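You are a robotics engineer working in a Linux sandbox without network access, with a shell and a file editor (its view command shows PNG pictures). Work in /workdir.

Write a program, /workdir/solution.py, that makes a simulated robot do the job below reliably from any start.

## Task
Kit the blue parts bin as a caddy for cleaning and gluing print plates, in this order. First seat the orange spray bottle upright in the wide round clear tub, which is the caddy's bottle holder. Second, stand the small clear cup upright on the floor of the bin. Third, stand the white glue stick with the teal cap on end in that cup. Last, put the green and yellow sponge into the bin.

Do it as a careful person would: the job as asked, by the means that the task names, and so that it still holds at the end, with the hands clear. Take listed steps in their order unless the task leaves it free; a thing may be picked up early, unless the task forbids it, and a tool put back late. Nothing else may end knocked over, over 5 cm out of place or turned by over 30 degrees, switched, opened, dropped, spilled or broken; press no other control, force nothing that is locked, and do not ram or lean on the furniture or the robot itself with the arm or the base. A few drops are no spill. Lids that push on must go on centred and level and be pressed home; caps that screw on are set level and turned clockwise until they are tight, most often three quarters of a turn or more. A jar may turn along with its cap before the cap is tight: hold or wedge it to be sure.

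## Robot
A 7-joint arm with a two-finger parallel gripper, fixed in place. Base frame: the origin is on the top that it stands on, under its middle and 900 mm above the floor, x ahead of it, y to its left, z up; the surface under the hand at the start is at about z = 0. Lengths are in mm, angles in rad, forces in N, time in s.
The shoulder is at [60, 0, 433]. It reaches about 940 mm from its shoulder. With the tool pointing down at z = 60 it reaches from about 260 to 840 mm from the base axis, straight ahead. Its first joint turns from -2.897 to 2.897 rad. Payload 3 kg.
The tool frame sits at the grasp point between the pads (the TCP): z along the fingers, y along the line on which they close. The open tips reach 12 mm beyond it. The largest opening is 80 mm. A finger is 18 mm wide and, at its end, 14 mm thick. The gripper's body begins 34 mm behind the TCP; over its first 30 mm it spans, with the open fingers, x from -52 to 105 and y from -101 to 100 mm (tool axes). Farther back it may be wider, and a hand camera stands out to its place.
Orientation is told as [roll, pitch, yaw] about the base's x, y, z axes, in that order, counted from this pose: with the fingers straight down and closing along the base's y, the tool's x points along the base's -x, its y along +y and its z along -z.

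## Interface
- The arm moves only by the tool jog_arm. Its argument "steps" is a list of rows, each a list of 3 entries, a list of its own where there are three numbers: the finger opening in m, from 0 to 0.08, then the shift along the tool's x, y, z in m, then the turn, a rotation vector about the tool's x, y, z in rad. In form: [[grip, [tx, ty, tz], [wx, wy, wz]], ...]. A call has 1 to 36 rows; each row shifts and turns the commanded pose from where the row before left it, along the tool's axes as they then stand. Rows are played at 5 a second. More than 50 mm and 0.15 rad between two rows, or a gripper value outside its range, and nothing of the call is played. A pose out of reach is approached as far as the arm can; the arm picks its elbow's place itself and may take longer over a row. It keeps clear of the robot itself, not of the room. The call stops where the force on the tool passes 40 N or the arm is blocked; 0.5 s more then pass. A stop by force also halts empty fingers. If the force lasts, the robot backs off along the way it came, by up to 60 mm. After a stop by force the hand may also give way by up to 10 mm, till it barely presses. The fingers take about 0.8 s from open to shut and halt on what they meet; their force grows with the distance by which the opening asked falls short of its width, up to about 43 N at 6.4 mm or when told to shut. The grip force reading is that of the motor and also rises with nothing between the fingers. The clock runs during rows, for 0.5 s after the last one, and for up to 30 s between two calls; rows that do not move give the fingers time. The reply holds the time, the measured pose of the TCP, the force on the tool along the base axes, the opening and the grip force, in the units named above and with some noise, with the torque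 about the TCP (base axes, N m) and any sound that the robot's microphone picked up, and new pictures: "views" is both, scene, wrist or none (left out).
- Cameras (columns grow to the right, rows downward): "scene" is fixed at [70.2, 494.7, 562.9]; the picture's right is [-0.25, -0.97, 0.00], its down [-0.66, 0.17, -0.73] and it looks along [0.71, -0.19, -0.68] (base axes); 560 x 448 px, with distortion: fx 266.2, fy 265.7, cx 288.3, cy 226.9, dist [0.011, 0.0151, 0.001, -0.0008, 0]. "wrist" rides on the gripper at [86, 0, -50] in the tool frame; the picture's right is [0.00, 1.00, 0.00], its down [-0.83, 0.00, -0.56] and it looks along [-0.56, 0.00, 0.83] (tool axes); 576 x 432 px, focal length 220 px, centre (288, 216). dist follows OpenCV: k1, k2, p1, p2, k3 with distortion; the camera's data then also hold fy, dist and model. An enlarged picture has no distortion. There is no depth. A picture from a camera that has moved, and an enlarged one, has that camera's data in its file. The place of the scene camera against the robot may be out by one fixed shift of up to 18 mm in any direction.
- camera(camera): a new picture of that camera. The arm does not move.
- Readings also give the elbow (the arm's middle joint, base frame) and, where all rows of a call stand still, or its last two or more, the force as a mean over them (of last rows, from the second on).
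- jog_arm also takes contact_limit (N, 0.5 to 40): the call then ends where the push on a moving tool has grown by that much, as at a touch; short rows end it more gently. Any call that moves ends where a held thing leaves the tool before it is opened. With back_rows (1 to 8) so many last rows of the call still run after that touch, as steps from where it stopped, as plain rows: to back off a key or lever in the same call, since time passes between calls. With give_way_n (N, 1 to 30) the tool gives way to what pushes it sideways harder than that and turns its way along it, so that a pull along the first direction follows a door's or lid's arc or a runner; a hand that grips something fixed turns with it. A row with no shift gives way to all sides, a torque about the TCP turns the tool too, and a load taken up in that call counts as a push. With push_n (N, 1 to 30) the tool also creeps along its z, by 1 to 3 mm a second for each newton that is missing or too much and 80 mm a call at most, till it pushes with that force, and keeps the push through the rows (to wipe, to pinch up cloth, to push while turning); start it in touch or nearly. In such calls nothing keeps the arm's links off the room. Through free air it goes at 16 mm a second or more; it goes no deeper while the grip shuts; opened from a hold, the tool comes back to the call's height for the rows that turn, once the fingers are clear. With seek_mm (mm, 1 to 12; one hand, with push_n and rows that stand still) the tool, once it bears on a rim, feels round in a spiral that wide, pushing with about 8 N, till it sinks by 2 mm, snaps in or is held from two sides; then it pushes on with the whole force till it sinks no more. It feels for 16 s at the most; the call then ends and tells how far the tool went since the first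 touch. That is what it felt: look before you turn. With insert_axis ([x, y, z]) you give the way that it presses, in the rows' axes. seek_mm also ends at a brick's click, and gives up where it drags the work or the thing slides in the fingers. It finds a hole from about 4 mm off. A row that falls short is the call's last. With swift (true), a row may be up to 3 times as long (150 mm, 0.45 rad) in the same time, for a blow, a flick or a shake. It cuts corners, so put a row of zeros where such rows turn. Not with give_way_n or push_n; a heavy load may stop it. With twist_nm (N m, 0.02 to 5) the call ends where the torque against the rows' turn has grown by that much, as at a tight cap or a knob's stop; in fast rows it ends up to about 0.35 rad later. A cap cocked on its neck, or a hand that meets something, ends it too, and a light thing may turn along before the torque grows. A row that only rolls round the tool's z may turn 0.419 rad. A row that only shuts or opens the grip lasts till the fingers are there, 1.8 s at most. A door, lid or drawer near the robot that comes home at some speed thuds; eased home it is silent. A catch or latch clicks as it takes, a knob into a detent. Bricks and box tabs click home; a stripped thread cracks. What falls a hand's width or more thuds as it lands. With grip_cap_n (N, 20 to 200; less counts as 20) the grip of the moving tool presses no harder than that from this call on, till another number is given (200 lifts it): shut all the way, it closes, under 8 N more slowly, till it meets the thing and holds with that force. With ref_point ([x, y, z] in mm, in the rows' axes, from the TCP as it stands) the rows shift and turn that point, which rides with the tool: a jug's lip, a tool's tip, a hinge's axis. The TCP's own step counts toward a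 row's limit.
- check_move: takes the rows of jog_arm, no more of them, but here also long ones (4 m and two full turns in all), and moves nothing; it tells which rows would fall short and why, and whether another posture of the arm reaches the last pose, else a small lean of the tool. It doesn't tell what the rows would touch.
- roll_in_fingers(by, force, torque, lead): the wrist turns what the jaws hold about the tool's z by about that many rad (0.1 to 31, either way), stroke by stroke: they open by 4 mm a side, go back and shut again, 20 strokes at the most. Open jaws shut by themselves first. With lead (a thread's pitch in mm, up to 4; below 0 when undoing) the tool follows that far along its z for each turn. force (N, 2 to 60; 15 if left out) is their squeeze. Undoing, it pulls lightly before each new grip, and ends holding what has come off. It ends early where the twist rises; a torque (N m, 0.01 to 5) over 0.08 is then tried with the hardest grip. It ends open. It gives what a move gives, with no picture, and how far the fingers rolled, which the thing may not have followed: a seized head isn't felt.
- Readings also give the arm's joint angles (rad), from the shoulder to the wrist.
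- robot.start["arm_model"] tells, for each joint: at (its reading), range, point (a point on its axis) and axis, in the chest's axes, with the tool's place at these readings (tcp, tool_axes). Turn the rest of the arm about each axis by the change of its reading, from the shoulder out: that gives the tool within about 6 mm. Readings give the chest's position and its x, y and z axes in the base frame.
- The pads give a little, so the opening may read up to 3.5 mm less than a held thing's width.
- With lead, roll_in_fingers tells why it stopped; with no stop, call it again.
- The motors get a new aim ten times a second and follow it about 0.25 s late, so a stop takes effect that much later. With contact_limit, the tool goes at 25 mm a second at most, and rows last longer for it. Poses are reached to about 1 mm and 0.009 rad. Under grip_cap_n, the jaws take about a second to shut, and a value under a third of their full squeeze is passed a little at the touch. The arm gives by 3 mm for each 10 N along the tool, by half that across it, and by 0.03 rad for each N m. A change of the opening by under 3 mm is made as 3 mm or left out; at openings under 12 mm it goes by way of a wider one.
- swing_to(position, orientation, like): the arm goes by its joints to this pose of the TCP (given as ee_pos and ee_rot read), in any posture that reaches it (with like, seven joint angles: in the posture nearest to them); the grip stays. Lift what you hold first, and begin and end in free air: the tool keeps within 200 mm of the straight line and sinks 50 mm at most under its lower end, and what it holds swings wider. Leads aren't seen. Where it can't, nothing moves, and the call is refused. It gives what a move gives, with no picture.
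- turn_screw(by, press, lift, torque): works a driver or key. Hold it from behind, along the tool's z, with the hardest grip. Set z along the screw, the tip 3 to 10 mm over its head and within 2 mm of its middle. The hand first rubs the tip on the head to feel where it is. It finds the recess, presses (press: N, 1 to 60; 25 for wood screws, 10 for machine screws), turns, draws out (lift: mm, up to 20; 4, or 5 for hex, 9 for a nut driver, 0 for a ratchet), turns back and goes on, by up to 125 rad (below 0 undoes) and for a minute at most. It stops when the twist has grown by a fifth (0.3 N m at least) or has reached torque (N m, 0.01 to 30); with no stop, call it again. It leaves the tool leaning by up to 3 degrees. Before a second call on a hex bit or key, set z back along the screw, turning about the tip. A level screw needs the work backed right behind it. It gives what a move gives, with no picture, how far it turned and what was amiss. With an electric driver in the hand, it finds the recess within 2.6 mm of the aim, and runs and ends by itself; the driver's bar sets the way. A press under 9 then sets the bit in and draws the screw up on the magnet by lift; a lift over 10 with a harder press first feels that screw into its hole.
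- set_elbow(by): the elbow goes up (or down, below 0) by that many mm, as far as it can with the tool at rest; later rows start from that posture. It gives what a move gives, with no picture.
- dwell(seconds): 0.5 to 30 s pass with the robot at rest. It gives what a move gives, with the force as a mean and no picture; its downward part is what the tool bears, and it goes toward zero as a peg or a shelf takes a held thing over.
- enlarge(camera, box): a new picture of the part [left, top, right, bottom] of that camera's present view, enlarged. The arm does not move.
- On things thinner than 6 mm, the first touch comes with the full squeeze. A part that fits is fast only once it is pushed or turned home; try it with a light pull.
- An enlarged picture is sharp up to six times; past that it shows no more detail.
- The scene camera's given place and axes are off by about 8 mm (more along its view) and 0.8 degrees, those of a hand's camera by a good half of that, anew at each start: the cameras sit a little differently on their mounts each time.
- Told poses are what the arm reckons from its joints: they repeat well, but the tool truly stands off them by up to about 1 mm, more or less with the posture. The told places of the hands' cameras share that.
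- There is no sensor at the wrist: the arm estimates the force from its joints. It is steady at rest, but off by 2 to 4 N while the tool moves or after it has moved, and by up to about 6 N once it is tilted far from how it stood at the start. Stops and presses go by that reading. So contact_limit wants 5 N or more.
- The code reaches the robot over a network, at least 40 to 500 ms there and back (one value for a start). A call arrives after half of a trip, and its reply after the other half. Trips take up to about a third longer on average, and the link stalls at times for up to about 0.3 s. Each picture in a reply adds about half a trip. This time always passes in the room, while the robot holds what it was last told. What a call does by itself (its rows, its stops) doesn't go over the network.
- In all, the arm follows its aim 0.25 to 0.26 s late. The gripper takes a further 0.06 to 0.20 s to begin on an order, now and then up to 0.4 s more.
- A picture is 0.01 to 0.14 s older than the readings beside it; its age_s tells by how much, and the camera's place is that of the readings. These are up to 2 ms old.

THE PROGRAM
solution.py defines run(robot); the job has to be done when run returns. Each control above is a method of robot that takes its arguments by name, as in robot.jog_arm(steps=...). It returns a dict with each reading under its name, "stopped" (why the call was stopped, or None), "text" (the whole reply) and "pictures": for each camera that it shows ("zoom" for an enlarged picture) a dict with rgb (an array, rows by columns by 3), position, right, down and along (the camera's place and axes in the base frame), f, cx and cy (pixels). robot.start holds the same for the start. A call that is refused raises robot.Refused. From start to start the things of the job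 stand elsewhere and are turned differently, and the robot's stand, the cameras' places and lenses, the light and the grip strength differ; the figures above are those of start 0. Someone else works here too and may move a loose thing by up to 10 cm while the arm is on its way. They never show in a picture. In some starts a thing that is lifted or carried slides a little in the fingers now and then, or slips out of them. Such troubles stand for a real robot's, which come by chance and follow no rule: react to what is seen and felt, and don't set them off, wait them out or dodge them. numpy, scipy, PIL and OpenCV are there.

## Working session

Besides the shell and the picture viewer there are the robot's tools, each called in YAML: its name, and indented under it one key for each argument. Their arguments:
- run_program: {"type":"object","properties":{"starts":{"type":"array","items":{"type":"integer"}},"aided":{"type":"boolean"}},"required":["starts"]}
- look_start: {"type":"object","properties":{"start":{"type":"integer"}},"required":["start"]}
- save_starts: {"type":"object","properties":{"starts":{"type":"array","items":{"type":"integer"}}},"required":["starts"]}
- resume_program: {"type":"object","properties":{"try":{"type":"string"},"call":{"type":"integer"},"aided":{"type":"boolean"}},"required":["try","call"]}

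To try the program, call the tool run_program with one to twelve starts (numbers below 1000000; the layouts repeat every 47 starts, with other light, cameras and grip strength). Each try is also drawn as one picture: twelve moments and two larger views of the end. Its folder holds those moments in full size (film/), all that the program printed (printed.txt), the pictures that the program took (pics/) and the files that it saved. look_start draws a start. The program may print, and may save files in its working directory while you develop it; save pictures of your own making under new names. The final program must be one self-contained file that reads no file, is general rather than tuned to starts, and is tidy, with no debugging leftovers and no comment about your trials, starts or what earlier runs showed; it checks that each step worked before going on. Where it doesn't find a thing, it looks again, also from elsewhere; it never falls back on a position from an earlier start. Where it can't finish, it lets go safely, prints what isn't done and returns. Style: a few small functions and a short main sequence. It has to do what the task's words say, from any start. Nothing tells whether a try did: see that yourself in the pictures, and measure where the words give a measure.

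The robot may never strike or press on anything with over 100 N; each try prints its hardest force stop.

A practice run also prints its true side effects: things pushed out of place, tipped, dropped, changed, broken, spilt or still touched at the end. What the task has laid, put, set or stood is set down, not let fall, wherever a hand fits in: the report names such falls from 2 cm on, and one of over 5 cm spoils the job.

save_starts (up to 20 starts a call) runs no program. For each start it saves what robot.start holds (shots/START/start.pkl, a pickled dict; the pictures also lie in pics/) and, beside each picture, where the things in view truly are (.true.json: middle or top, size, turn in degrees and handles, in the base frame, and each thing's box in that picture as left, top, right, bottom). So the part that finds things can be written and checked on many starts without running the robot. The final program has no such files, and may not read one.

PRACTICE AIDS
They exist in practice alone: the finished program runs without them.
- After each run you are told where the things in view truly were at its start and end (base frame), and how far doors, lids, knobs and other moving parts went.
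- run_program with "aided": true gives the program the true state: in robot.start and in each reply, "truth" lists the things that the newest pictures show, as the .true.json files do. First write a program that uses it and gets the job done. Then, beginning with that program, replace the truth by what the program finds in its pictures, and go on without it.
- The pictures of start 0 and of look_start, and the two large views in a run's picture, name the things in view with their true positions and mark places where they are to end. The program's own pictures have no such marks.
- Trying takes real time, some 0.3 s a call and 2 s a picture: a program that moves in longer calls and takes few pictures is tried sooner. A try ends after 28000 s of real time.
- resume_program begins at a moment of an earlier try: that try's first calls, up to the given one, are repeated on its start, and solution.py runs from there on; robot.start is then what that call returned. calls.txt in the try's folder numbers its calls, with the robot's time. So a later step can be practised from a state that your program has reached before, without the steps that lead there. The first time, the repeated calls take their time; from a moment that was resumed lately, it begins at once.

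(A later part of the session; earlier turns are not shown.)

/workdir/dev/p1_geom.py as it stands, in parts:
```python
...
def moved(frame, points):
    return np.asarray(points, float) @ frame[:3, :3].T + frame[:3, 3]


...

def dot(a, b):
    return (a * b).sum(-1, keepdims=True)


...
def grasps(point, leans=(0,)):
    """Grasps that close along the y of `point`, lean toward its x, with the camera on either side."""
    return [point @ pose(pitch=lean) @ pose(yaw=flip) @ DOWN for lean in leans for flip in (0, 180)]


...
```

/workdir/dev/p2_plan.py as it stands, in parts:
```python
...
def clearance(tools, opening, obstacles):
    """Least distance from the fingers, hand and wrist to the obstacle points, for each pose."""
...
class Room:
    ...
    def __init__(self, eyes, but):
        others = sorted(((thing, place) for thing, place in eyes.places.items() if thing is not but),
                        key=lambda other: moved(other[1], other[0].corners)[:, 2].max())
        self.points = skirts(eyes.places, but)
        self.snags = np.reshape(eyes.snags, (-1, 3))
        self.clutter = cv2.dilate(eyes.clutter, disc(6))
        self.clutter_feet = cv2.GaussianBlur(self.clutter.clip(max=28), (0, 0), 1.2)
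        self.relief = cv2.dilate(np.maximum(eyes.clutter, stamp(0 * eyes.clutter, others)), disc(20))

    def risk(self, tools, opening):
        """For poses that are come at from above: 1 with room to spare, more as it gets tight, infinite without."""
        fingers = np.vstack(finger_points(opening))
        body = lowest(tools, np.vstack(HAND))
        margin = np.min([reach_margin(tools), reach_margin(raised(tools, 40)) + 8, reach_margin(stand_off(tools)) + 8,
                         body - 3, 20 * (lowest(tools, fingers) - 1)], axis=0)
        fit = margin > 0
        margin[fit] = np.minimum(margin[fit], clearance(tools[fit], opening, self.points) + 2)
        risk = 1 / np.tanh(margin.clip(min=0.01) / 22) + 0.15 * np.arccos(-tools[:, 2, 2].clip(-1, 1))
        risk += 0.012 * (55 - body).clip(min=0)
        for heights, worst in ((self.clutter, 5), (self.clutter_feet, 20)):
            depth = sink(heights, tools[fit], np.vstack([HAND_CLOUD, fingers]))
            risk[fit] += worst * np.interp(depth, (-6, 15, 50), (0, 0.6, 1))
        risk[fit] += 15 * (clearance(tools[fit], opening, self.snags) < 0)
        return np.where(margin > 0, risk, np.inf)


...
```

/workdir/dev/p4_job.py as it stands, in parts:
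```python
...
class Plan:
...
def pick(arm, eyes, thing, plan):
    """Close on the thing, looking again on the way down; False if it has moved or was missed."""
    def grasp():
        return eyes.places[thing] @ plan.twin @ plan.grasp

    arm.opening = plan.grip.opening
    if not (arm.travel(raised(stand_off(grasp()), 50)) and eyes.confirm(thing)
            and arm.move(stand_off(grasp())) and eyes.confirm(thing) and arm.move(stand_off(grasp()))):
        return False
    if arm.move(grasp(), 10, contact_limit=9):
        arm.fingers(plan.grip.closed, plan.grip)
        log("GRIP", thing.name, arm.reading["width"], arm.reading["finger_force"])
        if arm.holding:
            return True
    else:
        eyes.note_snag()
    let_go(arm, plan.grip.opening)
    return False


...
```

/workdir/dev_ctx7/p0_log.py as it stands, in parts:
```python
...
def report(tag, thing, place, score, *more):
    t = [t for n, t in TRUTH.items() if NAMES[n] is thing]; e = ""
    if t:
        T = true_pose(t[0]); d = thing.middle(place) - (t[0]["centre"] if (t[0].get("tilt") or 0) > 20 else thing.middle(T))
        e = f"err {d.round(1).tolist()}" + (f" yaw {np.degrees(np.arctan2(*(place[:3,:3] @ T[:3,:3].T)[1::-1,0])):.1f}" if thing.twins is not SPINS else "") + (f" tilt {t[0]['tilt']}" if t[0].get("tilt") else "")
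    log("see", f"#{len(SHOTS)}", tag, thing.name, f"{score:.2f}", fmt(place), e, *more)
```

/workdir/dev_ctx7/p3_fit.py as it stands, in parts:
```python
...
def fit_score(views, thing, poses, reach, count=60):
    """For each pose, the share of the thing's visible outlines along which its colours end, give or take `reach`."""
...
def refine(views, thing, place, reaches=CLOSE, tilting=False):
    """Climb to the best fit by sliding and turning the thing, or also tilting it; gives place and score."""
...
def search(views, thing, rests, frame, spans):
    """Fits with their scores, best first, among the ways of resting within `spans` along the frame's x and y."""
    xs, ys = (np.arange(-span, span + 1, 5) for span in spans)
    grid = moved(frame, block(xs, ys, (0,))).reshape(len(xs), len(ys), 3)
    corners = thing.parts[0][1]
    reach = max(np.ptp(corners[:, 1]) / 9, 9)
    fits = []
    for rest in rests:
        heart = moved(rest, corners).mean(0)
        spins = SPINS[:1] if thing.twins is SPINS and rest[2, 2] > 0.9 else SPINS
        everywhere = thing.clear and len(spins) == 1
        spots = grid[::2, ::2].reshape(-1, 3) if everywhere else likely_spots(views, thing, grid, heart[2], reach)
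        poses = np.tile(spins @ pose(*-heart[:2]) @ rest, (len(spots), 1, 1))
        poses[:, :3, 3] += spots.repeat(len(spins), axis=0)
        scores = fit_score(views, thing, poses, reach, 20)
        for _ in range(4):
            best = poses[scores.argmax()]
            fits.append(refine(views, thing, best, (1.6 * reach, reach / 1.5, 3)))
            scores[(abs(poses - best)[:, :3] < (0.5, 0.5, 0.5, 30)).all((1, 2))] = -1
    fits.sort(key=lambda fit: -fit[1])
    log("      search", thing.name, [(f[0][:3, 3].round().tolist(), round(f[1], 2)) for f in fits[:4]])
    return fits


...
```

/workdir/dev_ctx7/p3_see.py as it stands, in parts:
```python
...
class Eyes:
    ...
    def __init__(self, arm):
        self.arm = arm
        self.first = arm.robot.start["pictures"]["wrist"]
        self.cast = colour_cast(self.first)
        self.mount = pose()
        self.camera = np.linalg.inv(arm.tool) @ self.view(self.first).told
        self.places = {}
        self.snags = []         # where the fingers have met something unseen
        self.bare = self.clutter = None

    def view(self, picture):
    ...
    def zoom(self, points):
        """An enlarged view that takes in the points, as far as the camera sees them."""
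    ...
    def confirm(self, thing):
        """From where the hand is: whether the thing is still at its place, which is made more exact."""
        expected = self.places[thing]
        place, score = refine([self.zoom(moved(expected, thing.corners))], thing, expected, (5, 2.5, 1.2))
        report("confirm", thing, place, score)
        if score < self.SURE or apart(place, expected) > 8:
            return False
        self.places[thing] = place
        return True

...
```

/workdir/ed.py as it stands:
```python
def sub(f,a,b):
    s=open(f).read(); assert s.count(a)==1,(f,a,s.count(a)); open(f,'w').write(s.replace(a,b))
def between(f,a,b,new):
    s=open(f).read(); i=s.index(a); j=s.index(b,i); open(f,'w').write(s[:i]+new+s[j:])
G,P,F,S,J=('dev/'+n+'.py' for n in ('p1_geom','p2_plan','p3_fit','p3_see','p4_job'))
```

View /workdir/m.png

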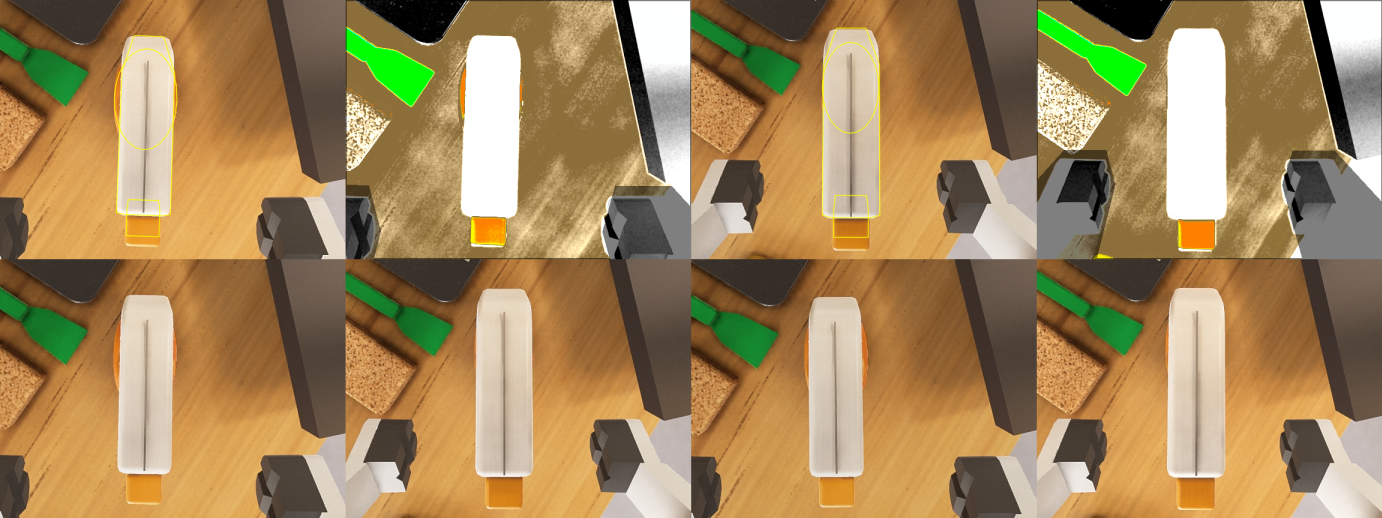

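```bash
cd /workdir && python - <<'E'
from ed import *
sub(S,"""        place, score = refine([self.zoom(moved(expected, thing.corners))], thing, expected, (5, 2.5, 1.2))
        report("confirm", thing, place, score)
""","""        views = [self.zoom(moved(expected, thing.corners))]
        place, _ = refine(views, thing, expected, (5, 2.5, 1.2))
        score = fit_score(views, thing, place[None], 2.5)[0]        # from so near, white parts may hide the rest
        report("confirm", thing, place, score)
""")
sub(S,"        self.snags = []         # where the fingers have met something unseen\n",
"        self.snags = []         # where the fingers have met something unseen\n        self.tried = []         # the tool's poses in earlier grasps, so that a second attempt differs\n")
sub(P,"        self.snags = np.reshape(eyes.snags, (-1, 3))\n","        self.snags, self.tried = np.reshape(eyes.snags, (-1, 3)), eyes.tried\n")
sub(P,"        risk[fit] += 15 * (clearance(tools[fit], opening, self.snags) < 0)\n",
"        risk[fit] += 15 * (clearance(tools[fit], opening, self.snags) < 0)\n        risk += sum(alike(tools, tried, 15, 15) for tried in self.tried)\n")
sub(G,"def dot(a, b):",'''def alike(poses, other, distance, angle):
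    """Which of the poses lie within about that distance and angle of the other."""
    return (abs(poses - other)[:, :3] < 3 * [np.radians(angle)] + [distance]).all((1, 2))


def dot(a, b):''')
sub(F,"scores[(abs(poses - best)[:, :3] < (0.5, 0.5, 0.5, 30)).all((1, 2))] = -1","scores[alike(poses, best, 30, 29)] = -1")
sub(J,"    arm.opening = plan.grip.opening\n","    eyes.tried.append(grasp())\n    arm.opening = plan.grip.opening\n")
E
grep -n "snags" offplan.py t*.py | head; python - <<'E'
import numpy as np
print(np.sin(np.radians(30)), np.radians(29))
E
cat offplan.py
```

```text
offplan.py:16:    e=Eyes.__new__(Eyes); e.places=T; e.snags=[]; e.clutter=cv2.remap(h0,m,None,cv2.INTER_NEAREST); e.bare=cv2.remap(b0,m,None,cv2.INTER_NEAREST)
t17.py:5:    N={x.name:x for x in NAMES.values()}; e=Eyes.__new__(Eyes); e.places={N[k]:v for k,v in P.items()}; e.bare=b; e.clutter=h; e.snags=[]
0.49999999999999994 0.5061454830783556
from sv import *
import json
S,V=load2('012_start22'); b0,h0,P0=[s for s in S if s['tag']=='maps'][0]['data']; B0=P0['bin']; h0=np.float32(h0).clip(max=80)
# remove start-22 specific speckles on the strip
G=block(*(c+CELL*np.arange(n) for c,n in zip(CORNER,CELLS)),(0,))
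L=moved(np.linalg.inv(B0),G).reshape(*CELLS,3); h0[L[...,0]<-165]=0; b0=np.uint8((h0==0)&(L[...,0]>-400)&(L[...,1]<320)&(L[...,1]>-560)&(L[...,0]<250))
def layout(k):
    T={}
    for f in glob.glob(f'shots/{k}/pics/*.true.json'):
        d=json.load(open(f)); d=d if isinstance(d,list) else d.get('things',d)
        for t in d:
            if 'centre' in t and t['name'] in NAMES: T[NAMES[t['name']]]=true_pose(t)
    B=T[BIN]; T[BIN]=B@pose(yaw=180*(within(B,pose(*SHOULDER))[1]>0))
    if TUB not in T: T[TUB]=T[BIN]@pose(0,-50,4)
    m=np.float32((moved(B0@np.linalg.inv(T[BIN]),G)[:,:2]-CORNER)/CELL).reshape(*CELLS,2)[...,::-1].copy()
    e=Eyes.__new__(Eyes); e.places=T; e.snags=[]; e.clutter=cv2.remap(h0,m,None,cv2.INTER_NEAREST); e.bare=cv2.remap(b0,m,None,cv2.INTER_NEAREST)
    e.clutter*=cv2.dilate(stamp(np.zeros(CELLS,np.float32),[(t,p) for t,p in T.items() if t is not TUB],1),disc(12))==0
    return e
def pathcheck(a,b):
    j0=posture(a[None])[2][0,2]; w=crossing(a,b,j0); w=raised(w,60); j=posture(w)[2]
    return reach_margin(w).min()
if __name__=='__main__':
  for k in map(int,sys.argv[1:]):
    e=layout(k); P=e.places; out=[]; t0=time.time()
    if bin_is_far(P):
        d=pose(*(P[BIN][:3,:3]@[-6,-44,0])); P[BIN]=d@P[BIN]; P[TUB]=d@P[TUB]; out.append('draw')
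    try:
      for st in STEPS:
        th=st.thing
        if th not in P: out.append(th.name[:3]+' unseen'); P[th]=st.goals(P)[0]; continue
        for n in range(4):
            sh=tub_shove(P); p=make_plan(st,e); room=Room(e,th); a=P[th]@p.twin@p.grasp; b=p.goal@p.held
            r=room.risk(a[None],p.grip.opening)[0], room.risk(raised(b,st.slack*p.final)[None],p.grip.parting)[0]
            lean=lambda t:np.degrees(np.arccos(-t[2,2].clip(-1,1)))
            pm=pathcheck(a,b)
            out.append(f"{th.name[:3] if n==0 else '>'} {r[0]:.1f}/{r[1]:.1f} L{lean(a):.0f}"+(f" !{pm:.0f}" if pm<-3 else ""))
            P[th]=p.goal
            if p.final:
                if th is BOTTLE: P[TUB]=pose(*sh)@P[TUB]
                break
    except Stuck as w: out.append('STUCK '+str(w))
    print(k,' '.join(out),f'[{time.time()-t0:.0f}s]',flush=True)
```

```bash
cd /workdir && sed -i 's/e.snags=\[\];/e.snags=[]; e.tried=[];/' offplan.py && sed -i 's/alike(poses, best, 30, 29)/alike(poses, best, 30, 30)/' dev/p3_fit.py && sed -i 's/3 \* \[np.radians(angle)\]/3 * [np.sin(np.radians(angle))]/' dev/p1_geom.py && python offplan.py 28 24 2 && python final.py && cp solution.py dev_ctx7/solution_v3.py && diff dev_ctx7/solution_v2.py solution.py
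```

```text
28 spr 1.2/1.2 L35 cup 1.0/2.6 L0 glu 1.0/2.7 L0 spo 1.0/1.9 L0 > 1.0/2.6 L0 [18s]
24 draw spr 1.0/1.0 L0 cup 1.6/1.1 L35 > 1.0/2.6 L0 glu 1.1/2.9 L18 spo 7.8/2.0 L0 > 1.0/2.6 L0 [11s]
2 draw spr 1.1/1.1 L18 cup 1.0/2.6 L0 glu 1.1/2.7 L0 spo 1.1/2.0 L0 > 1.0/3.4 L0 [9s]
1144 lines; long: []
38a39,43
> def alike(poses, other, distance, angle):
>     """Which of the poses lie within about that distance and angle of the other."""
>     return (abs(poses - other)[:, :3] < 3 * [np.sin(np.radians(angle))] + [distance]).all((1, 2))
> 
> 
329c334
<         self.snags = np.reshape(eyes.snags, (-1, 3))
---
>         self.snags, self.tried = np.reshape(eyes.snags, (-1, 3)), eyes.tried
347a353
>         risk += sum(alike(tools, tried, 15, 15) for tried in self.tried)
636c642
<             scores[(abs(poses - best)[:, :3] < (0.5, 0.5, 0.5, 30)).all((1, 2))] = -1
---
>             scores[alike(poses, best, 30, 30)] = -1
700a707
>         self.tried = []         # the tool's poses in earlier grasps, so that a second attempt differs
775c782,784
<         place, score = refine([self.zoom(moved(expected, thing.corners))], thing, expected, (5, 2.5, 1.2))
---
>         views = [self.zoom(moved(expected, thing.corners))]
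>         place, _ = refine(views, thing, expected, (5, 2.5, 1.2))
>         score = fit_score(views, thing, place[None], 2.5)[0]        # from so near, white parts may hide the rest
1011a1021
>     eyes.tried.append(grasp())
```

run_program:
  starts: [1062,1058,1019,1020,1021,1022]

```text
start 1062: the program ran to its end; ended at 584 s after 254 calls; force stops 0; side effects: none; picture: runs/044_start1062/film.png
truly, at the start (base frame, mm): alcohol spray bottle middle [266.0, 138.0, 112.0], turned -103.0 degrees; sample tub middle [636.0, 212.0, 45.0], turned -135.0 degrees; rinsing cup middle [490.0, 449.0, 43.0], turned 119.0 degrees; sample bin top [672.0, 247.0, 4.0], turned -45.0 degrees; glue stick middle [358.0, 423.0, 49.0], turned -124.0 degrees; sponge middle [397.0, 346.0, 16.0]; parts bin middle [672.0, 247.0, 63.0], turned -45.0 degrees; small spray bottle trigger middle [272.0, 168.0, 180.0], turned to -0.0 degrees (shut 0.0, open 20.0)
truly, at the end (base frame, mm): alcohol spray bottle middle [630.0, 218.0, 120.0], turned -75.0 degrees; sample tub middle [636.0, 212.0, 45.0], turned -135.0 degrees; rinsing cup middle [700.0, 318.0, 47.0], turned 78.0 degrees; sample bin top [672.0, 247.0, 4.0], turned -45.0 degrees; glue stick middle [702.0, 321.0, 57.0], turned -155.0 degrees; sponge middle [722.0, 261.0, 52.0]; parts bin middle [672.0, 247.0, 63.0], turned -45.0 degrees; small spray bottle trigger middle [622.0, 248.0, 188.0], turned to -0.0 degrees (shut 0.0, open 20.0); penguin figurine middle [607.0, 368.0, 27.0], turned -115.0 degrees; fox figurine middle [564.0, 327.0, 25.0], turned -145.0 degrees; gnome figurine middle [648.0, 405.0, 37.0], turned -150.0 degrees; chick figurine middle [532.0, 289.0, 20.0], turned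 -105.0 degrees; owl figurine middle [684.0, 446.0, 30.0], turned -125.0 degrees; printed box lid middle [552.0, 85.0, 11.0], turned -135.0 degrees; scrap tin middle [661.0, 32.0, 30.0], turned -135.0 degrees; sanding block middle [424.0, 113.0, 15.0], turned -47.0 degrees
truly, parts that move: small spray bottle trigger turns from 0 (shut) to 20 (open) degrees: -0 at the start, -0 to -0 on the way, -0 at the end; kitchen scale tare button slides from 0 (shut) to 2 (open) mm: -0 at the start, -0 to -0 on the way, -0 at the end; green gear turns from 0 (shut) to 360 (open) degrees: -0 at the start, -0 to -0 on the way, -0 at the end; green gear turns from 0 (shut) to 360 (open) degrees: -0 at the start, -0 to -0 on the way, -0 at the end; green gear turns from 0 (shut) to 360 (open) degrees: -0 at the start, -0 to -0 on the way, -0 at the end

start 1058: the program ran to its end; ended at 622 s after 289 calls; force stops 0; side effects: none; picture: runs/044_start1058/film.png
truly, at the start (base frame, mm): alcohol spray bottle middle [461.0, -383.0, 112.0], turned 79.0 degrees; sample tub middle [283.0, -707.0, 45.0], turned 135.0 degrees; rinsing cup middle [686.0, -597.0, 43.0], turned -19.0 degrees; sample bin top [318.0, -742.0, 4.0], turned -135.0 degrees; glue stick middle [208.0, -211.0, 49.0], turned 143.0 degrees; sponge middle [310.0, -523.0, 16.0]; parts bin middle [318.0, -742.0, 63.0], turned -135.0 degrees; small spray bottle trigger middle [455.0, -413.0, 180.0], turned to -0.0 degrees (shut 0.0, open 20.0); sanding block middle [184.0, -495.0, 15.0], turned -137.0 degrees; plastic scraper middle [132.0, -450.0, 6.0], turned 135.0 degrees; printed box lid middle [156.0, -622.0, 11.0], turned 135.0 degrees; squirrel figurine middle [48.0, -541.0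, 28.0], turned 85.0 degrees; chick figurine middle [359.0, -602.0, 20.0], turned 165.0 degrees; kitchen scale middle [11.0, -400.0, 9.0], turned 135.0 degrees; fox figurine middle [397.0, -634.0, 25.0], turned 125.0 degrees; scrap tin middle [103.0, -732.0, 30.0], turned 135.0 degrees
truly, at the end (base frame, mm): alcohol spray bottle middle [243.0, -679.0, 120.0], turned 30.0 degrees; sample tub middle [254.0, -676.0, 45.0], turned 137.0 degrees; rinsing cup middle [360.0, -735.0, 47.0], turned -100.0 degrees; sample bin top [290.0, -707.0, 4.0], turned -135.0 degrees; glue stick middle [362.0, -738.0, 57.0], turned -1.0 degrees; sponge middle [308.0, -763.0, 52.0]; parts bin middle [290.0, -707.0, 63.0], turned -135.0 degrees; small spray bottle trigger middle [217.0, -694.0, 188.0], turned to -0.0 degrees (shut 0.0, open 20.0); fox figurine middle [397.0, -634.0, 25.0], turned 125.0 degrees; chick figurine middle [359.0, -602.0, 20.0], turned 165.0 degrees; penguin figurine middle [438.0, -677.0, 27.0], turned 155.0 degrees; gnome figurine middle [476.0, -719.0, 37.0], turned 120.0 degrees; owl figurine middle [517.0, -755.0, 30.0], turned 145.0 degrees; printed box lid middle [145.0, -611.0, 11.0], turned 135.0 degrees; scrap tin middle [103.0, -732.0, 30.0], turned 135.0 degrees; sanding block middle [184.0, -495.0, 15.0], turned -137.0 degrees
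truly, parts that move: small spray bottle trigger turns from 0 (shut) to 20 (open) degrees: -0 at the start, -0 to -0 on the way, -0 at the end; kitchen scale tare button slides from 0 (shut) to 2 (open) mm: -0 at the start, -0 to -0 on the way, -0 at the end

start 1019: the program ran to its end; ended at 512 s after 233 calls; force stops 0; side effects: none; picture: runs/044_start1019/film.png
truly, at the start (base frame, mm): alcohol spray bottle middle [302.0, 274.0, 112.0], turned 165.0 degrees; sample tub middle [601.0, 177.0, 45.0], turned -135.0 degrees; rinsing cup middle [467.0, 554.0, 43.0], turned 27.0 degrees; sample bin top [636.0, 212.0, 4.0], turned -45.0 degrees; glue stick middle [404.0, 235.0, 49.0], turned -77.0 degrees; sponge middle [453.0, 170.0, 16.0]; parts bin middle [636.0, 212.0, 63.0], turned -45.0 degrees; filament spool middle [704.0, -139.0, 563.0], turned -135.0 degrees; squirrel figurine middle [435.0, -58.0, 28.0], turned 175.0 degrees; printed box lid middle [516.0, 49.0, 11.0], turned -135.0 degrees; scrap tin middle [626.0, -4.0, 30.0], turned -135.0 degrees; plastic mug middle [640.0, -130.0, 55.0], turned 165.0 degrees; print offcut middle [617.0, 14.0, 9.0], turned -135.0 degrees; print offcut middle [626.0, -4.0, 9.0], turned -129.0 degrees; print offcut middle [635.0, -21.0, 9.0], turned -123.0 degrees; sanding block middle [389.0, 78.0, 15.0], turned -47.0 degrees
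truly, at the end (base frame, mm): alcohol spray bottle middle [602.0, 164.0, 120.0], turned 120.0 degrees; sample tub middle [601.0, 177.0, 45.0], turned -135.0 degrees; rinsing cup middle [663.0, 281.0, 47.0], turned -17.0 degrees; sample bin top [636.0, 212.0, 4.0], turned -45.0 degrees; glue stick middle [664.0, 280.0, 57.0], turned -103.0 degrees; sponge middle [692.0, 229.0, 52.0]; parts bin middle [636.0, 212.0, 63.0], turned -45.0 degrees; small spray bottle trigger middle [617.0, 138.0, 188.0], turned to -0.0 degrees (shut 0.0, open 20.0); penguin figurine middle [571.0, 332.0, 27.0], turned -115.0 degrees; gnome figurine middle [613.0, 370.0, 37.0], turned -150.0 degrees; fox figurine middle [528.0, 291.0, 25.0], turned -145.0 degrees; chick figurine middle [496.0, 253.0, 20.0], turned -105.0 degrees; owl figurine middle [649.0, 411.0, 30.0], turned -125.0 degrees; printed box lid middle [516.0, 49.0, 11.0], turned -135.0 degrees; scrap tin middle [626.0, -4.0, 30.0], turned -135.0 degrees; sanding block middle [389.0, 78.0, 15.0], turned -47.0 degrees
truly, parts that move: small spray bottle trigger turns from 0 (shut) to 20 (open) degrees: -0 at the start, -0 to -0 on the way, -0 at the end

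start 1020: the program ran to its end; ended at 529 s after 225 calls; force stops 0; side effects: none; picture: runs/044_start1020/film.png
truly, at the start (base frame, mm): alcohol spray bottle middle [297.0, 178.0, 112.0], turned -90.0 degrees; sample tub middle [636.0, 212.0, 45.0], turned -135.0 degrees; rinsing cup middle [525.0, 414.0, 43.0], turned -139.0 degrees; glue stick middle [314.0, 373.0, 49.0], turned 154.0 degrees; sponge middle [432.0, 254.0, 16.0]; parts bin middle [672.0, 248.0, 63.0], turned -45.0 degrees; small spray bottle trigger middle [297.0, 209.0, 180.0], turned to -0.0 degrees (shut 0.0, open 20.0)
truly, at the end (base frame, mm): alcohol spray bottle middle [629.0, 223.0, 120.0], turned -75.0 degrees; sample tub middle [636.0, 212.0, 45.0], turned -135.0 degrees; rinsing cup middle [697.0, 313.0, 47.0], turned -133.0 degrees; sample bin top [672.0, 248.0, 4.0], turned -45.0 degrees; glue stick middle [695.0, 315.0, 57.0], turned 154.0 degrees; sponge middle [720.0, 259.0, 52.0]; parts bin middle [672.0, 248.0, 63.0], turned -45.0 degrees; small spray bottle trigger middle [621.0, 253.0, 188.0], turned to -0.0 degrees (shut 0.0, open 20.0); penguin figurine middle [606.0, 368.0, 27.0], turned -115.0 degrees; fox figurine middle [563.0, 327.0, 25.0], turned -145.0 degrees; gnome figurine middle [648.0, 405.0, 37.0], turned -150.0 degrees; chick figurine middle [532.0, 289.0, 20.0], turned -105.0 degrees; owl figurine middle [684.0, 446.0, 30.0], turned -125.0 degrees; printed box lid middle [552.0, 85.0, 11.0], turned -135.0 degrees; scrap tin middle [661.0, 32.0, 30.0], turned -135.0 degrees; print offcut middle [670.0, 14.0, 9.0], turned -123.0 degrees
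truly, parts that move: small spray bottle trigger turns from 0 (shut) to 20 (open) degrees: -0 at the start, -0 to -0 on the way, -0 at the end; kitchen scale tare button slides from 0 (shut) to 2 (open) mm: -0 at the start, -0 to -0 on the way, -0 at the end

start 1021: the program ran to its end; ended at 556 s after 228 calls; force stops 0; side effects: none; picture: runs/044_start1021/film.png
truly, at the start (base frame, mm): alcohol spray bottle middle [396.0, 415.0, 112.0], turned -123.0 degrees; sample tub middle [672.0, 248.0, 45.0], turned -135.0 degrees; rinsing cup middle [619.0, 504.0, 43.0], turned -149.0 degrees; sample bin top [707.0, 283.0, 4.0], turned -45.0 degrees; glue stick middle [323.0, 354.0, 49.0], turned 45.0 degrees; sponge middle [440.0, 316.0, 16.0]; parts bin middle [707.0, 283.0, 63.0], turned -45.0 degrees; squirrel figurine middle [505.0, 13.0, 28.0], turned 175.0 degrees; filament spool middle [450.0, -393.0, 563.0], turned -135.0 degrees; printed box lid middle [587.0, 120.0, 11.0], turned -135.0 degrees; plastic scraper middle [415.0, 97.0, 6.0], turned -135.0 degrees; sanding block middle [460.0, 149.0, 15.0], turned -47.0 degrees; kitchen scale middle [364.0, -25.0, 9.0], turned -135.0 degrees; plastic mug middle [710.0, -59.0, 55.0], turned 165.0 degrees; filament spool middle [530.0, -205.0, 34.0], turned -115.0 degrees; scrap tin middle [696.0, 67.0, 30.0], turned -135.0 degrees
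truly, at the end (base frame, mm): alcohol spray bottle middle [664.0, 258.0, 120.0], turned -75.0 degrees; sample tub middle [672.0, 248.0, 45.0], turned -135.0 degrees; rinsing cup middle [735.0, 353.0, 47.0], turned -76.0 degrees; sample bin top [707.0, 283.0, 4.0], turned -45.0 degrees; glue stick middle [736.0, 354.0, 57.0], turned 43.0 degrees; sponge middle [757.0, 295.0, 52.0]; parts bin middle [707.0, 283.0, 63.0], turned -45.0 degrees; small spray bottle trigger middle [656.0, 287.0, 188.0], turned to -0.0 degrees (shut 0.0, open 20.0); penguin figurine middle [642.0, 403.0, 27.0], turned -115.0 degrees; fox figurine middle [599.0, 362.0, 25.0], turned -145.0 degrees; gnome figurine middle [683.0, 441.0, 37.0], turned -150.0 degrees; chick figurine middle [567.0, 324.0, 20.0], turned -105.0 degrees; owl figurine middle [719.0, 482.0, 30.0], turned -125.0 degrees; printed box lid middle [587.0, 120.0, 11.0], turned -135.0 degrees; scrap tin middle [696.0, 67.0, 30.0], turned -135.0 degrees; sanding block middle [460.0, 149.0, 15.0], turned -47.0 degrees
truly, parts that move: kitchen scale tare button slides from 0 (shut) to 2 (open) mm: -0 at the start, -0 to -0 on the way, -0 at the end; small spray bottle trigger turns from 0 (shut) to 20 (open) degrees: -0 at the start, -0 to -0 on the way, -0 at the end

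start 1022: the program ran to its end; ended at 652 s after 265 calls; force stops 0; side effects: none; picture: runs/044_start1022/film.png
truly, at the start (base frame, mm): alcohol spray bottle middle [478.0, 465.0, 112.0], turned -87.0 degrees; sample tub middle [707.0, 283.0, 45.0], turned -135.0 degrees; rinsing cup middle [698.0, 586.0, 43.0], turned 131.0 degrees; sample bin top [742.0, 318.0, 4.0], turned -45.0 degrees; glue stick middle [317.0, 163.0, 49.0], turned -64.0 degrees; sponge middle [559.0, 276.0, 16.0]; parts bin middle [742.0, 318.0, 63.0], turned -45.0 degrees; squirrel figurine middle [541.0, 48.0, 28.0], turned 175.0 degrees; plastic scraper middle [450.0, 132.0, 6.0], turned -135.0 degrees; sanding block middle [495.0, 184.0, 15.0], turned -47.0 degrees; kitchen scale middle [400.0, 11.0, 9.0], turned -135.0 degrees; printed box lid middle [622.0, 156.0, 11.0], turned -135.0 degrees; kitchen scale tare button middle [300.0, 33.0, 19.0], slid to -0.0 (shut 0.0, open 2.0); cracked print middle [299.0, -69.0, 14.0], turned -155.0 degrees; toy sailboat middle [354.0, -122.0, 24.0], turned -125.0 degrees; filament spool middle [566.0, -170.0, 34.0], turned -115.0 degrees
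truly, at the end (base frame, mm): alcohol spray bottle middle [698.0, 291.0, 120.0], turned -75.0 degrees; sample tub middle [707.0, 283.0, 45.0], turned -135.0 degrees; rinsing cup middle [769.0, 386.0, 47.0], turned -39.0 degrees; sample bin top [742.0, 318.0, 4.0], turned -45.0 degrees; glue stick middle [770.0, 385.0, 57.0], turned 93.0 degrees; sponge middle [789.0, 331.0, 52.0]; parts bin middle [742.0, 318.0, 63.0], turned -45.0 degrees; small spray bottle trigger middle [690.0, 321.0, 188.0], turned to -0.0 degrees (shut 0.0, open 20.0); penguin figurine middle [677.0, 439.0, 27.0], turned -115.0 degrees; fox figurine middle [634.0, 398.0, 25.0], turned -145.0 degrees; gnome figurine middle [719.0, 476.0, 37.0], turned -150.0 degrees; chick figurine middle [602.0, 359.0, 20.0], turned -105.0 degrees; owl figurine middle [755.0, 517.0, 30.0], turned -125.0 degrees; printed box lid middle [622.0, 156.0, 11.0], turned -135.0 degrees; scrap tin middle [732.0, 103.0, 30.0], turned -135.0 degrees; print offcut middle [741.0, 85.0, 9.0], turned -123.0 degrees
truly, parts that move: kitchen scale tare button slides from 0 (shut) to 2 (open) mm: -0 at the start, -0 to -0 on the way, -0 at the end; small spray bottle trigger turns from 0 (shut) to 20 (open) degrees: -0 at the start, -0 to -0 on the way, -0 at the end; green gear turns from 0 (shut) to 360 (open) degrees: -0 at the start, -0 to -0 on the way, -0 at the end; green gear turns from 0 (shut) to 360 (open) degrees: -0 at the start, -0 to -0 on the way, -0 at the end; green sun gear turns from 0 (shut) to 360 (open) degrees: 0 at the start, 0 to 0 on the way, 0 at the end
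```

run_program:
  starts: [1023,1024,1025,1026,1027,1028,1029,1030]

```text
start 1023: the program ran to its end; ended at 549 s after 225 calls; force stops 0; side effects: none; picture: runs/045_start1023/film.png
truly, at the start (base frame, mm): alcohol spray bottle middle [428.0, 490.0, 112.0], turned -151.0 degrees; sample tub middle [672.0, 248.0, 45.0], turned -135.0 degrees; rinsing cup middle [599.0, 567.0, 43.0], turned -120.0 degrees; sample bin top [707.0, 283.0, 4.0], turned -45.0 degrees; glue stick middle [479.0, 396.0, 49.0], turned -119.0 degrees; sponge middle [308.0, 233.0, 16.0]; parts bin middle [707.0, 283.0, 63.0], turned -45.0 degrees; sanding block middle [460.0, 149.0, 15.0], turned -47.0 degrees; plastic scraper middle [415.0, 97.0, 6.0], turned -135.0 degrees; squirrel figurine middle [505.0, 13.0, 28.0], turned 175.0 degrees; printed box lid middle [587.0, 120.0, 11.0], turned -135.0 degrees; kitchen scale middle [364.0, -25.0, 9.0], turned -135.0 degrees; chick figurine middle [567.0, 324.0, 20.0], turned -105.0 degrees; scrap tin middle [696.0, 67.0, 30.0], turned -135.0 degrees; small spray bottle trigger middle [455.0, 505.0, 180.0], turned to -0.0 degrees (shut 0.0, open 20.0); kitchen scale tare button middle [264.0, -3.0, 19.0], slid to -0.0 (shut 0.0, open 2.0)
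truly, at the end (base frame, mm): alcohol spray bottle middle [675.0, 237.0, 120.0], turned 120.0 degrees; sample tub middle [672.0, 248.0, 45.0], turned -135.0 degrees; rinsing cup middle [734.0, 353.0, 47.0], turned -120.0 degrees; sample bin top [707.0, 283.0, 4.0], turned -45.0 degrees; glue stick middle [736.0, 354.0, 57.0], turned -124.0 degrees; sponge middle [757.0, 296.0, 52.0]; parts bin middle [707.0, 283.0, 63.0], turned -45.0 degrees; small spray bottle trigger middle [690.0, 210.0, 188.0], turned to -0.0 degrees (shut 0.0, open 20.0); penguin figurine middle [642.0, 403.0, 27.0], turned -115.0 degrees; gnome figurine middle [683.0, 441.0, 37.0], turned -150.0 degrees; fox figurine middle [599.0, 362.0, 25.0], turned -145.0 degrees; chick figurine middle [567.0, 324.0, 20.0], turned -105.0 degrees; owl figurine middle [719.0, 482.0, 30.0], turned -125.0 degrees; printed box lid middle [587.0, 120.0, 11.0], turned -135.0 degrees; scrap tin middle [696.0, 67.0, 30.0], turned -135.0 degrees; sanding block middle [460.0, 149.0, 15.0], turned -47.0 degrees
truly, parts that move: small spray bottle trigger turns from 0 (shut) to 20 (open) degrees: -0 at the start, -0 to -0 on the way, -0 at the end; kitchen scale tare button slides from 0 (shut) to 2 (open) mm: -0 at the start, -0 to -0 on the way, -0 at the end

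start 1024: the program ran to its end; ended at 572 s after 264 calls; force stops 0; side effects: none; picture: runs/045_start1024/film.png
truly, at the start (base frame, mm): alcohol spray bottle middle [524.0, -18.0, 112.0], turned 30.0 degrees; sample tub middle [650.0, -300.0, 45.0], turned 180.0 degrees; rinsing cup middle [902.0, 50.0, 43.0], turned -41.0 degrees; sample bin top [700.0, -300.0, 4.0], turned -90.0 degrees; glue stick middle [265.0, 1.0, 49.0], turned -57.0 degrees; sponge middle [540.0, -200.0, 16.0]; parts bin middle [700.0, -300.0, 63.0], turned -90.0 degrees; small spray bottle trigger middle [497.0, -34.0, 180.0], turned to -0.0 degrees (shut 0.0, open 20.0)
truly, at the end (base frame, mm): alcohol spray bottle middle [642.0, -304.0, 120.0], turned 60.0 degrees; sample tub middle [650.0, -300.0, 45.0], turned 180.0 degrees; rinsing cup middle [763.0, -273.0, 47.0], turned -104.0 degrees; sample bin top [700.0, -300.0, 4.0], turned -90.0 degrees; glue stick middle [764.0, -272.0, 57.0], turned -73.0 degrees; sponge middle [743.0, -328.0, 52.0]; parts bin middle [700.0, -300.0, 63.0], turned -90.0 degrees; small spray bottle trigger middle [627.0, -331.0, 188.0], turned to -0.0 degrees (shut 0.0, open 20.0); penguin figurine middle [739.0, -169.0, 27.0], turned -160.0 degrees; gnome figurine middle [795.0, -172.0, 37.0], turned 165.0 degrees; fox figurine middle [679.0, -168.0, 25.0], turned 170.0 degrees; chick figurine middle [630.0, -172.0, 20.0], turned -150.0 degrees; owl figurine middle [849.0, -168.0, 30.0], turned -170.0 degrees; printed box lid middle [500.0, -330.0, 11.0], turned 180.0 degrees; print offcut middle [546.0, -426.0, 9.0], turned 180.0 degrees; scrap tin middle [540.0, -445.0, 30.0], turned 180.0 degrees
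truly, parts that move: small spray bottle trigger turns from 0 (shut) to 20 (open) degrees: -0 at the start, -0 to -0 on the way, -0 at the end; kitchen scale tare button slides from 0 (shut) to 2 (open) mm: -0 at the start, -0 to -0 on the way, -0 at the end

start 1025: the program ran to its end; ended at 568 s after 261 calls; force stops 0; side effects: none; picture: runs/045_start1025/film.png
truly, at the start (base frame, mm): alcohol spray bottle middle [294.0, 56.0, 112.0], turned 152.0 degrees; sample tub middle [600.0, -300.0, 45.0], turned 180.0 degrees; rinsing cup middle [644.0, 44.0, 43.0], turned 153.0 degrees; sample bin top [650.0, -300.0, 4.0], turned -90.0 degrees; glue stick middle [270.0, -53.0, 49.0], turned 55.0 degrees; sponge middle [440.0, -42.0, 16.0]; parts bin middle [650.0, -300.0, 63.0], turned -90.0 degrees; small spray bottle trigger middle [321.0, 41.0, 180.0], turned to -0.0 degrees (shut 0.0, open 20.0)
truly, at the end (base frame, mm): alcohol spray bottle middle [596.0, -308.0, 120.0], turned 75.0 degrees; sample tub middle [600.0, -300.0, 45.0], turned 180.0 degrees; rinsing cup middle [720.0, -271.0, 47.0], turned 117.0 degrees; sample bin top [650.0, -300.0, 4.0], turned -90.0 degrees; glue stick middle [723.0, -270.0, 57.0], turned -70.0 degrees; sponge middle [702.0, -327.0, 52.0]; parts bin middle [650.0, -300.0, 63.0], turned -90.0 degrees; small spray bottle trigger middle [588.0, -338.0, 188.0], turned to -0.0 degrees (shut 0.0, open 20.0); penguin figurine middle [689.0, -169.0, 27.0], turned -160.0 degrees; gnome figurine middle [745.0, -172.0, 37.0], turned 165.0 degrees; fox figurine middle [629.0, -168.0, 25.0], turned 170.0 degrees; chick figurine middle [580.0, -172.0, 20.0], turned -150.0 degrees; owl figurine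 middle [799.0, -168.0, 30.0], turned -170.0 degrees; printed box lid middle [450.0, -330.0, 11.0], turned 180.0 degrees; print offcut middle [496.0, -426.0, 9.0], turned 180.0 degrees; scrap tin middle [490.0, -445.0, 30.0], turned 180.0 degrees
truly, parts that move: small spray bottle trigger turns from 0 (shut) to 20 (open) degrees: -0 at the start, -0 to -0 on the way, -0 at the end; kitchen scale tare button slides from 0 (shut) to 2 (open) mm: -0 at the start, -0 to -0 on the way, -0 at the end; green gear turns from 0 (shut) to 360 (open) degrees: -0 at the start, -0 to -0 on the way, -0 at the end; green sun gear turns from 0 (shut) to 360 (open) degrees: 0 at the start, 0 to 0 on the way, 0 at the end

start 1026: the program ran to its end; ended at 570 s after 239 calls; force stops 0; side effects: none; picture: runs/045_start1026/film.png
truly, at the start (base frame, mm): alcohol spray bottle middle [381.0, 468.0, 112.0], turned -70.0 degrees; sample tub middle [636.0, 212.0, 45.0], turned -135.0 degrees; rinsing cup middle [527.0, 569.0, 43.0], turned 121.0 degrees; sample bin top [672.0, 248.0, 4.0], turned -45.0 degrees; glue stick middle [227.0, 318.0, 49.0], turned -95.0 degrees; sponge middle [349.0, 275.0, 16.0]; parts bin middle [672.0, 248.0, 63.0], turned -45.0 degrees; small spray bottle trigger middle [371.0, 497.0, 180.0], turned to -0.0 degrees (shut 0.0, open 20.0)
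truly, at the end (base frame, mm): alcohol spray bottle middle [628.0, 223.0, 120.0], turned -75.0 degrees; sample tub middle [636.0, 212.0, 45.0], turned -135.0 degrees; rinsing cup middle [702.0, 318.0, 47.0], turned 108.0 degrees; sample bin top [672.0, 248.0, 4.0], turned -45.0 degrees; glue stick middle [702.0, 317.0, 57.0], turned -166.0 degrees; sponge middle [722.0, 260.0, 52.0]; parts bin middle [672.0, 248.0, 63.0], turned -45.0 degrees; small spray bottle trigger middle [621.0, 253.0, 188.0], turned to -0.0 degrees (shut 0.0, open 20.0); penguin figurine middle [606.0, 368.0, 27.0], turned -115.0 degrees; fox figurine middle [563.0, 327.0, 25.0], turned -145.0 degrees; gnome figurine middle [648.0, 405.0, 37.0], turned -150.0 degrees; chick figurine middle [532.0, 289.0, 20.0], turned -105.0 degrees; owl figurine middle [684.0, 446.0, 30.0], turned -125.0 degrees; printed box lid middle [552.0, 85.0, 11.0], turned -135.0 degrees; scrap tin middle [661.0, 32.0, 30.0], turned -135.0 degrees; sanding block middle [424.0, 113.0, 15.0], turned -47.0 degrees
truly, parts that move: small spray bottle trigger turns from 0 (shut) to 20 (open) degrees: -0 at the start, -0 to -0 on the way, -0 at the end; kitchen scale tare button slides from 0 (shut) to 2 (open) mm: -0 at the start, -0 to -0 on the way, -0 at the end

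start 1027: the program ran to its end; ended at 505 s after 232 calls; force stops 0; side effects: none; picture: runs/045_start1027/film.png
truly, at the start (base frame, mm): alcohol spray bottle middle [439.0, 425.0, 112.0], turned -57.0 degrees; sample tub middle [636.0, 212.0, 45.0], turned -135.0 degrees; rinsing cup middle [532.0, 495.0, 43.0], turned -83.0 degrees; sample bin top [672.0, 247.0, 4.0], turned -45.0 degrees; glue stick middle [453.0, 298.0, 49.0], turned -113.0 degrees; sponge middle [488.0, 205.0, 16.0]; parts bin middle [672.0, 247.0, 63.0], turned -45.0 degrees; small spray bottle trigger middle [422.0, 451.0, 180.0], turned to -0.0 degrees (shut 0.0, open 20.0); chick figurine middle [532.0, 289.0, 20.0], turned -105.0 degrees; fox figurine middle [564.0, 327.0, 25.0], turned -145.0 degrees; penguin figurine middle [607.0, 368.0, 27.0], turned -115.0 degrees
truly, at the end (base frame, mm): alcohol spray bottle middle [629.0, 218.0, 120.0], turned -75.0 degrees; sample tub middle [636.0, 212.0, 45.0], turned -135.0 degrees; rinsing cup middle [702.0, 318.0, 47.0], turned -101.0 degrees; sample bin top [672.0, 247.0, 4.0], turned -45.0 degrees; glue stick middle [703.0, 319.0, 57.0], turned -119.0 degrees; sponge middle [724.0, 260.0, 52.0]; parts bin middle [672.0, 247.0, 63.0], turned -45.0 degrees; small spray bottle trigger middle [621.0, 248.0, 188.0], turned to -0.0 degrees (shut 0.0, open 20.0); penguin figurine middle [607.0, 368.0, 27.0], turned -115.0 degrees; gnome figurine middle [648.0, 405.0, 37.0], turned -150.0 degrees; fox figurine middle [564.0, 327.0, 25.0], turned -145.0 degrees; chick figurine middle [532.0, 289.0, 20.0], turned -105.0 degrees; owl figurine middle [684.0, 446.0, 30.0], turned -125.0 degrees; printed box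 lid middle [552.0, 85.0, 11.0], turned -135.0 degrees; scrap tin middle [661.0, 32.0, 30.0], turned -135.0 degrees; sanding block middle [424.0, 113.0, 15.0], turned -47.0 degrees
truly, parts that move: small spray bottle trigger turns from 0 (shut) to 20 (open) degrees: -0 at the start, -0 to -0 on the way, -0 at the end; kitchen scale tare button slides from 0 (shut) to 2 (open) mm: -0 at the start, -0 to -0 on the way, -0 at the end

start 1028: the program ran to its end; ended at 515 s after 235 calls; force stops 0; side effects: none; picture: runs/045_start1028/film.png
truly, at the start (base frame, mm): alcohol spray bottle middle [407.0, 17.0, 112.0], turned -112.0 degrees; sample tub middle [650.0, -300.0, 45.0], turned 180.0 degrees; rinsing cup middle [891.0, -89.0, 43.0], turned -74.0 degrees; sample bin top [700.0, -300.0, 4.0], turned -90.0 degrees; glue stick middle [310.0, 12.0, 49.0], turned 118.0 degrees; sponge middle [540.0, -200.0, 16.0]; parts bin middle [700.0, -300.0, 63.0], turned -90.0 degrees; squirrel figurine middle [366.0, -349.0, 28.0], turned 130.0 degrees; sanding block middle [430.0, -220.0, 15.0], turned -92.0 degrees; plastic scraper middle [362.0, -225.0, 6.0], turned 180.0 degrees; printed box lid middle [500.0, -330.0, 11.0], turned 180.0 degrees; kitchen scale middle [240.0, -275.0, 9.0], turned 180.0 degrees; filament spool middle [500.0, -596.0, 563.0], turned 180.0 degrees; small spray bottle trigger middle [419.0, 45.0, 180.0], turned to -0.0 degrees (shut 0.0, open 20.0); kitchen scale tare button middle [185.0, -189.0, 19.0], slid to -0.0 (shut 0.0, open 2.0); scrap tin middle [540.0, -445.0, 30.0], turned 180.0 degrees
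truly, at the end (base frame, mm): alcohol spray bottle middle [649.0, -286.0, 120.0], turned -113.0 degrees; sample tub middle [650.0, -300.0, 45.0], turned -180.0 degrees; rinsing cup middle [771.0, -271.0, 47.0], turned 14.0 degrees; sample bin top [700.0, -300.0, 4.0], turned -90.0 degrees; glue stick middle [772.0, -273.0, 57.0], turned -88.0 degrees; sponge middle [744.0, -329.0, 52.0]; parts bin middle [700.0, -300.0, 63.0], turned -90.0 degrees; small spray bottle trigger middle [661.0, -258.0, 188.0], turned to -0.0 degrees (shut 0.0, open 20.0); penguin figurine middle [739.0, -169.0, 27.0], turned -160.0 degrees; gnome figurine middle [795.0, -172.0, 37.0], turned 165.0 degrees; fox figurine middle [679.0, -168.0, 25.0], turned 170.0 degrees; chick figurine middle [630.0, -172.0, 20.0], turned -150.0 degrees; owl figurine middle [849.0, -168.0, 30.0], turned -170.0 degrees; printed box lid middle [500.0, -330.0, 11.0], turned 180.0 degrees; scrap tin middle [540.0, -445.0, 30.0], turned 180.0 degrees; sanding block middle [430.0, -220.0, 15.0], turned -92.0 degrees
truly, parts that move: small spray bottle trigger turns from 0 (shut) to 20 (open) degrees: -0 at the start, -0 to -0 on the way, -0 at the end; kitchen scale tare button slides from 0 (shut) to 2 (open) mm: -0 at the start, -0 to -0 on the way, -0 at the end

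start 1029: the program ran to its end; ended at 589 s after 277 calls; force stops 0; side effects: none; picture: runs/045_start1029/film.png
truly, at the start (base frame, mm): alcohol spray bottle middle [559.0, 512.0, 112.0], turned -133.0 degrees; sample tub middle [672.0, 248.0, 45.0], turned -135.0 degrees; rinsing cup middle [610.0, 656.0, 43.0], turned 138.0 degrees; glue stick middle [508.0, 385.0, 49.0], turned -34.0 degrees; sponge middle [474.0, 267.0, 16.0]; parts bin middle [707.0, 283.0, 63.0], turned -45.0 degrees
truly, at the end (base frame, mm): alcohol spray bottle middle [663.0, 257.0, 120.0], turned -75.0 degrees; sample tub middle [672.0, 248.0, 45.0], turned -135.0 degrees; rinsing cup middle [737.0, 352.0, 47.0], turned -17.0 degrees; sample bin top [707.0, 283.0, 4.0], turned -45.0 degrees; glue stick middle [737.0, 352.0, 57.0], turned -5.0 degrees; sponge middle [759.0, 294.0, 52.0]; parts bin middle [707.0, 283.0, 63.0], turned -45.0 degrees; small spray bottle trigger middle [655.0, 287.0, 188.0], turned to -0.0 degrees (shut 0.0, open 20.0); penguin figurine middle [642.0, 403.0, 27.0], turned -115.0 degrees; fox figurine middle [599.0, 362.0, 25.0], turned -145.0 degrees; gnome figurine middle [683.0, 441.0, 37.0], turned -150.0 degrees; chick figurine middle [567.0, 324.0, 20.0], turned -105.0 degrees; owl figurine middle [719.0, 482.0, 30.0], turned -125.0 degrees; printed box lid middle [587.0, 120.0, 11.0], turned -135.0 degrees; scrap tin middle [696.0, 67.0, 30.0], turned -135.0 degrees; print offcut middle [706.0, 50.0, 9.0], turned -123.0 degrees
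truly, parts that move: kitchen scale tare button slides from 0 (shut) to 2 (open) mm: -0 at the start, -0 to -0 on the way, -0 at the end; small spray bottle trigger turns from 0 (shut) to 20 (open) degrees: -0 at the start, -0 to -0 on the way, -0 at the end

start 1030: the program ran to its end; ended at 545 s after 231 calls; force stops 0; side effects: none; picture: runs/045_start1030/film.png
truly, at the start (base frame, mm): alcohol spray bottle middle [194.0, 297.0, 112.0], turned -51.0 degrees; sample tub middle [672.0, 248.0, 45.0], turned -135.0 degrees; rinsing cup middle [513.0, 610.0, 43.0], turned 83.0 degrees; sample bin top [707.0, 283.0, 4.0], turned -45.0 degrees; glue stick middle [317.0, 211.0, 49.0], turned 132.0 degrees; sponge middle [523.0, 241.0, 16.0]; parts bin middle [707.0, 283.0, 63.0], turned -45.0 degrees; small spray bottle trigger middle [175.0, 320.0, 180.0], turned to -0.0 degrees (shut 0.0, open 20.0)
truly, at the end (base frame, mm): alcohol spray bottle middle [665.0, 257.0, 120.0], turned -75.0 degrees; sample tub middle [672.0, 248.0, 45.0], turned -135.0 degrees; rinsing cup middle [737.0, 351.0, 47.0], turned 64.0 degrees; sample bin top [707.0, 283.0, 4.0], turned -45.0 degrees; glue stick middle [738.0, 349.0, 57.0], turned 97.0 degrees; sponge middle [761.0, 292.0, 52.0]; parts bin middle [707.0, 283.0, 63.0], turned -45.0 degrees; small spray bottle trigger middle [657.0, 287.0, 188.0], turned to -0.0 degrees (shut 0.0, open 20.0); penguin figurine middle [642.0, 403.0, 27.0], turned -115.0 degrees; fox figurine middle [599.0, 362.0, 25.0], turned -145.0 degrees; gnome figurine middle [683.0, 441.0, 37.0], turned -150.0 degrees; chick figurine middle [567.0, 324.0, 20.0], turned -105.0 degrees; owl figurine middle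 [719.0, 482.0, 30.0], turned -125.0 degrees; printed box lid middle [587.0, 120.0, 11.0], turned -135.0 degrees; scrap tin middle [696.0, 67.0, 30.0], turned -135.0 degrees; print offcut middle [696.0, 67.0, 9.0], turned -129.0 degrees
truly, parts that move: small spray bottle trigger turns from 0 (shut) to 20 (open) degrees: -0 at the start, -0 to -0 on the way, -0 at the end; kitchen scale tare button slides from 0 (shut) to 2 (open) mm: -0 at the start, -0 to -0 on the way, -0 at the end
```

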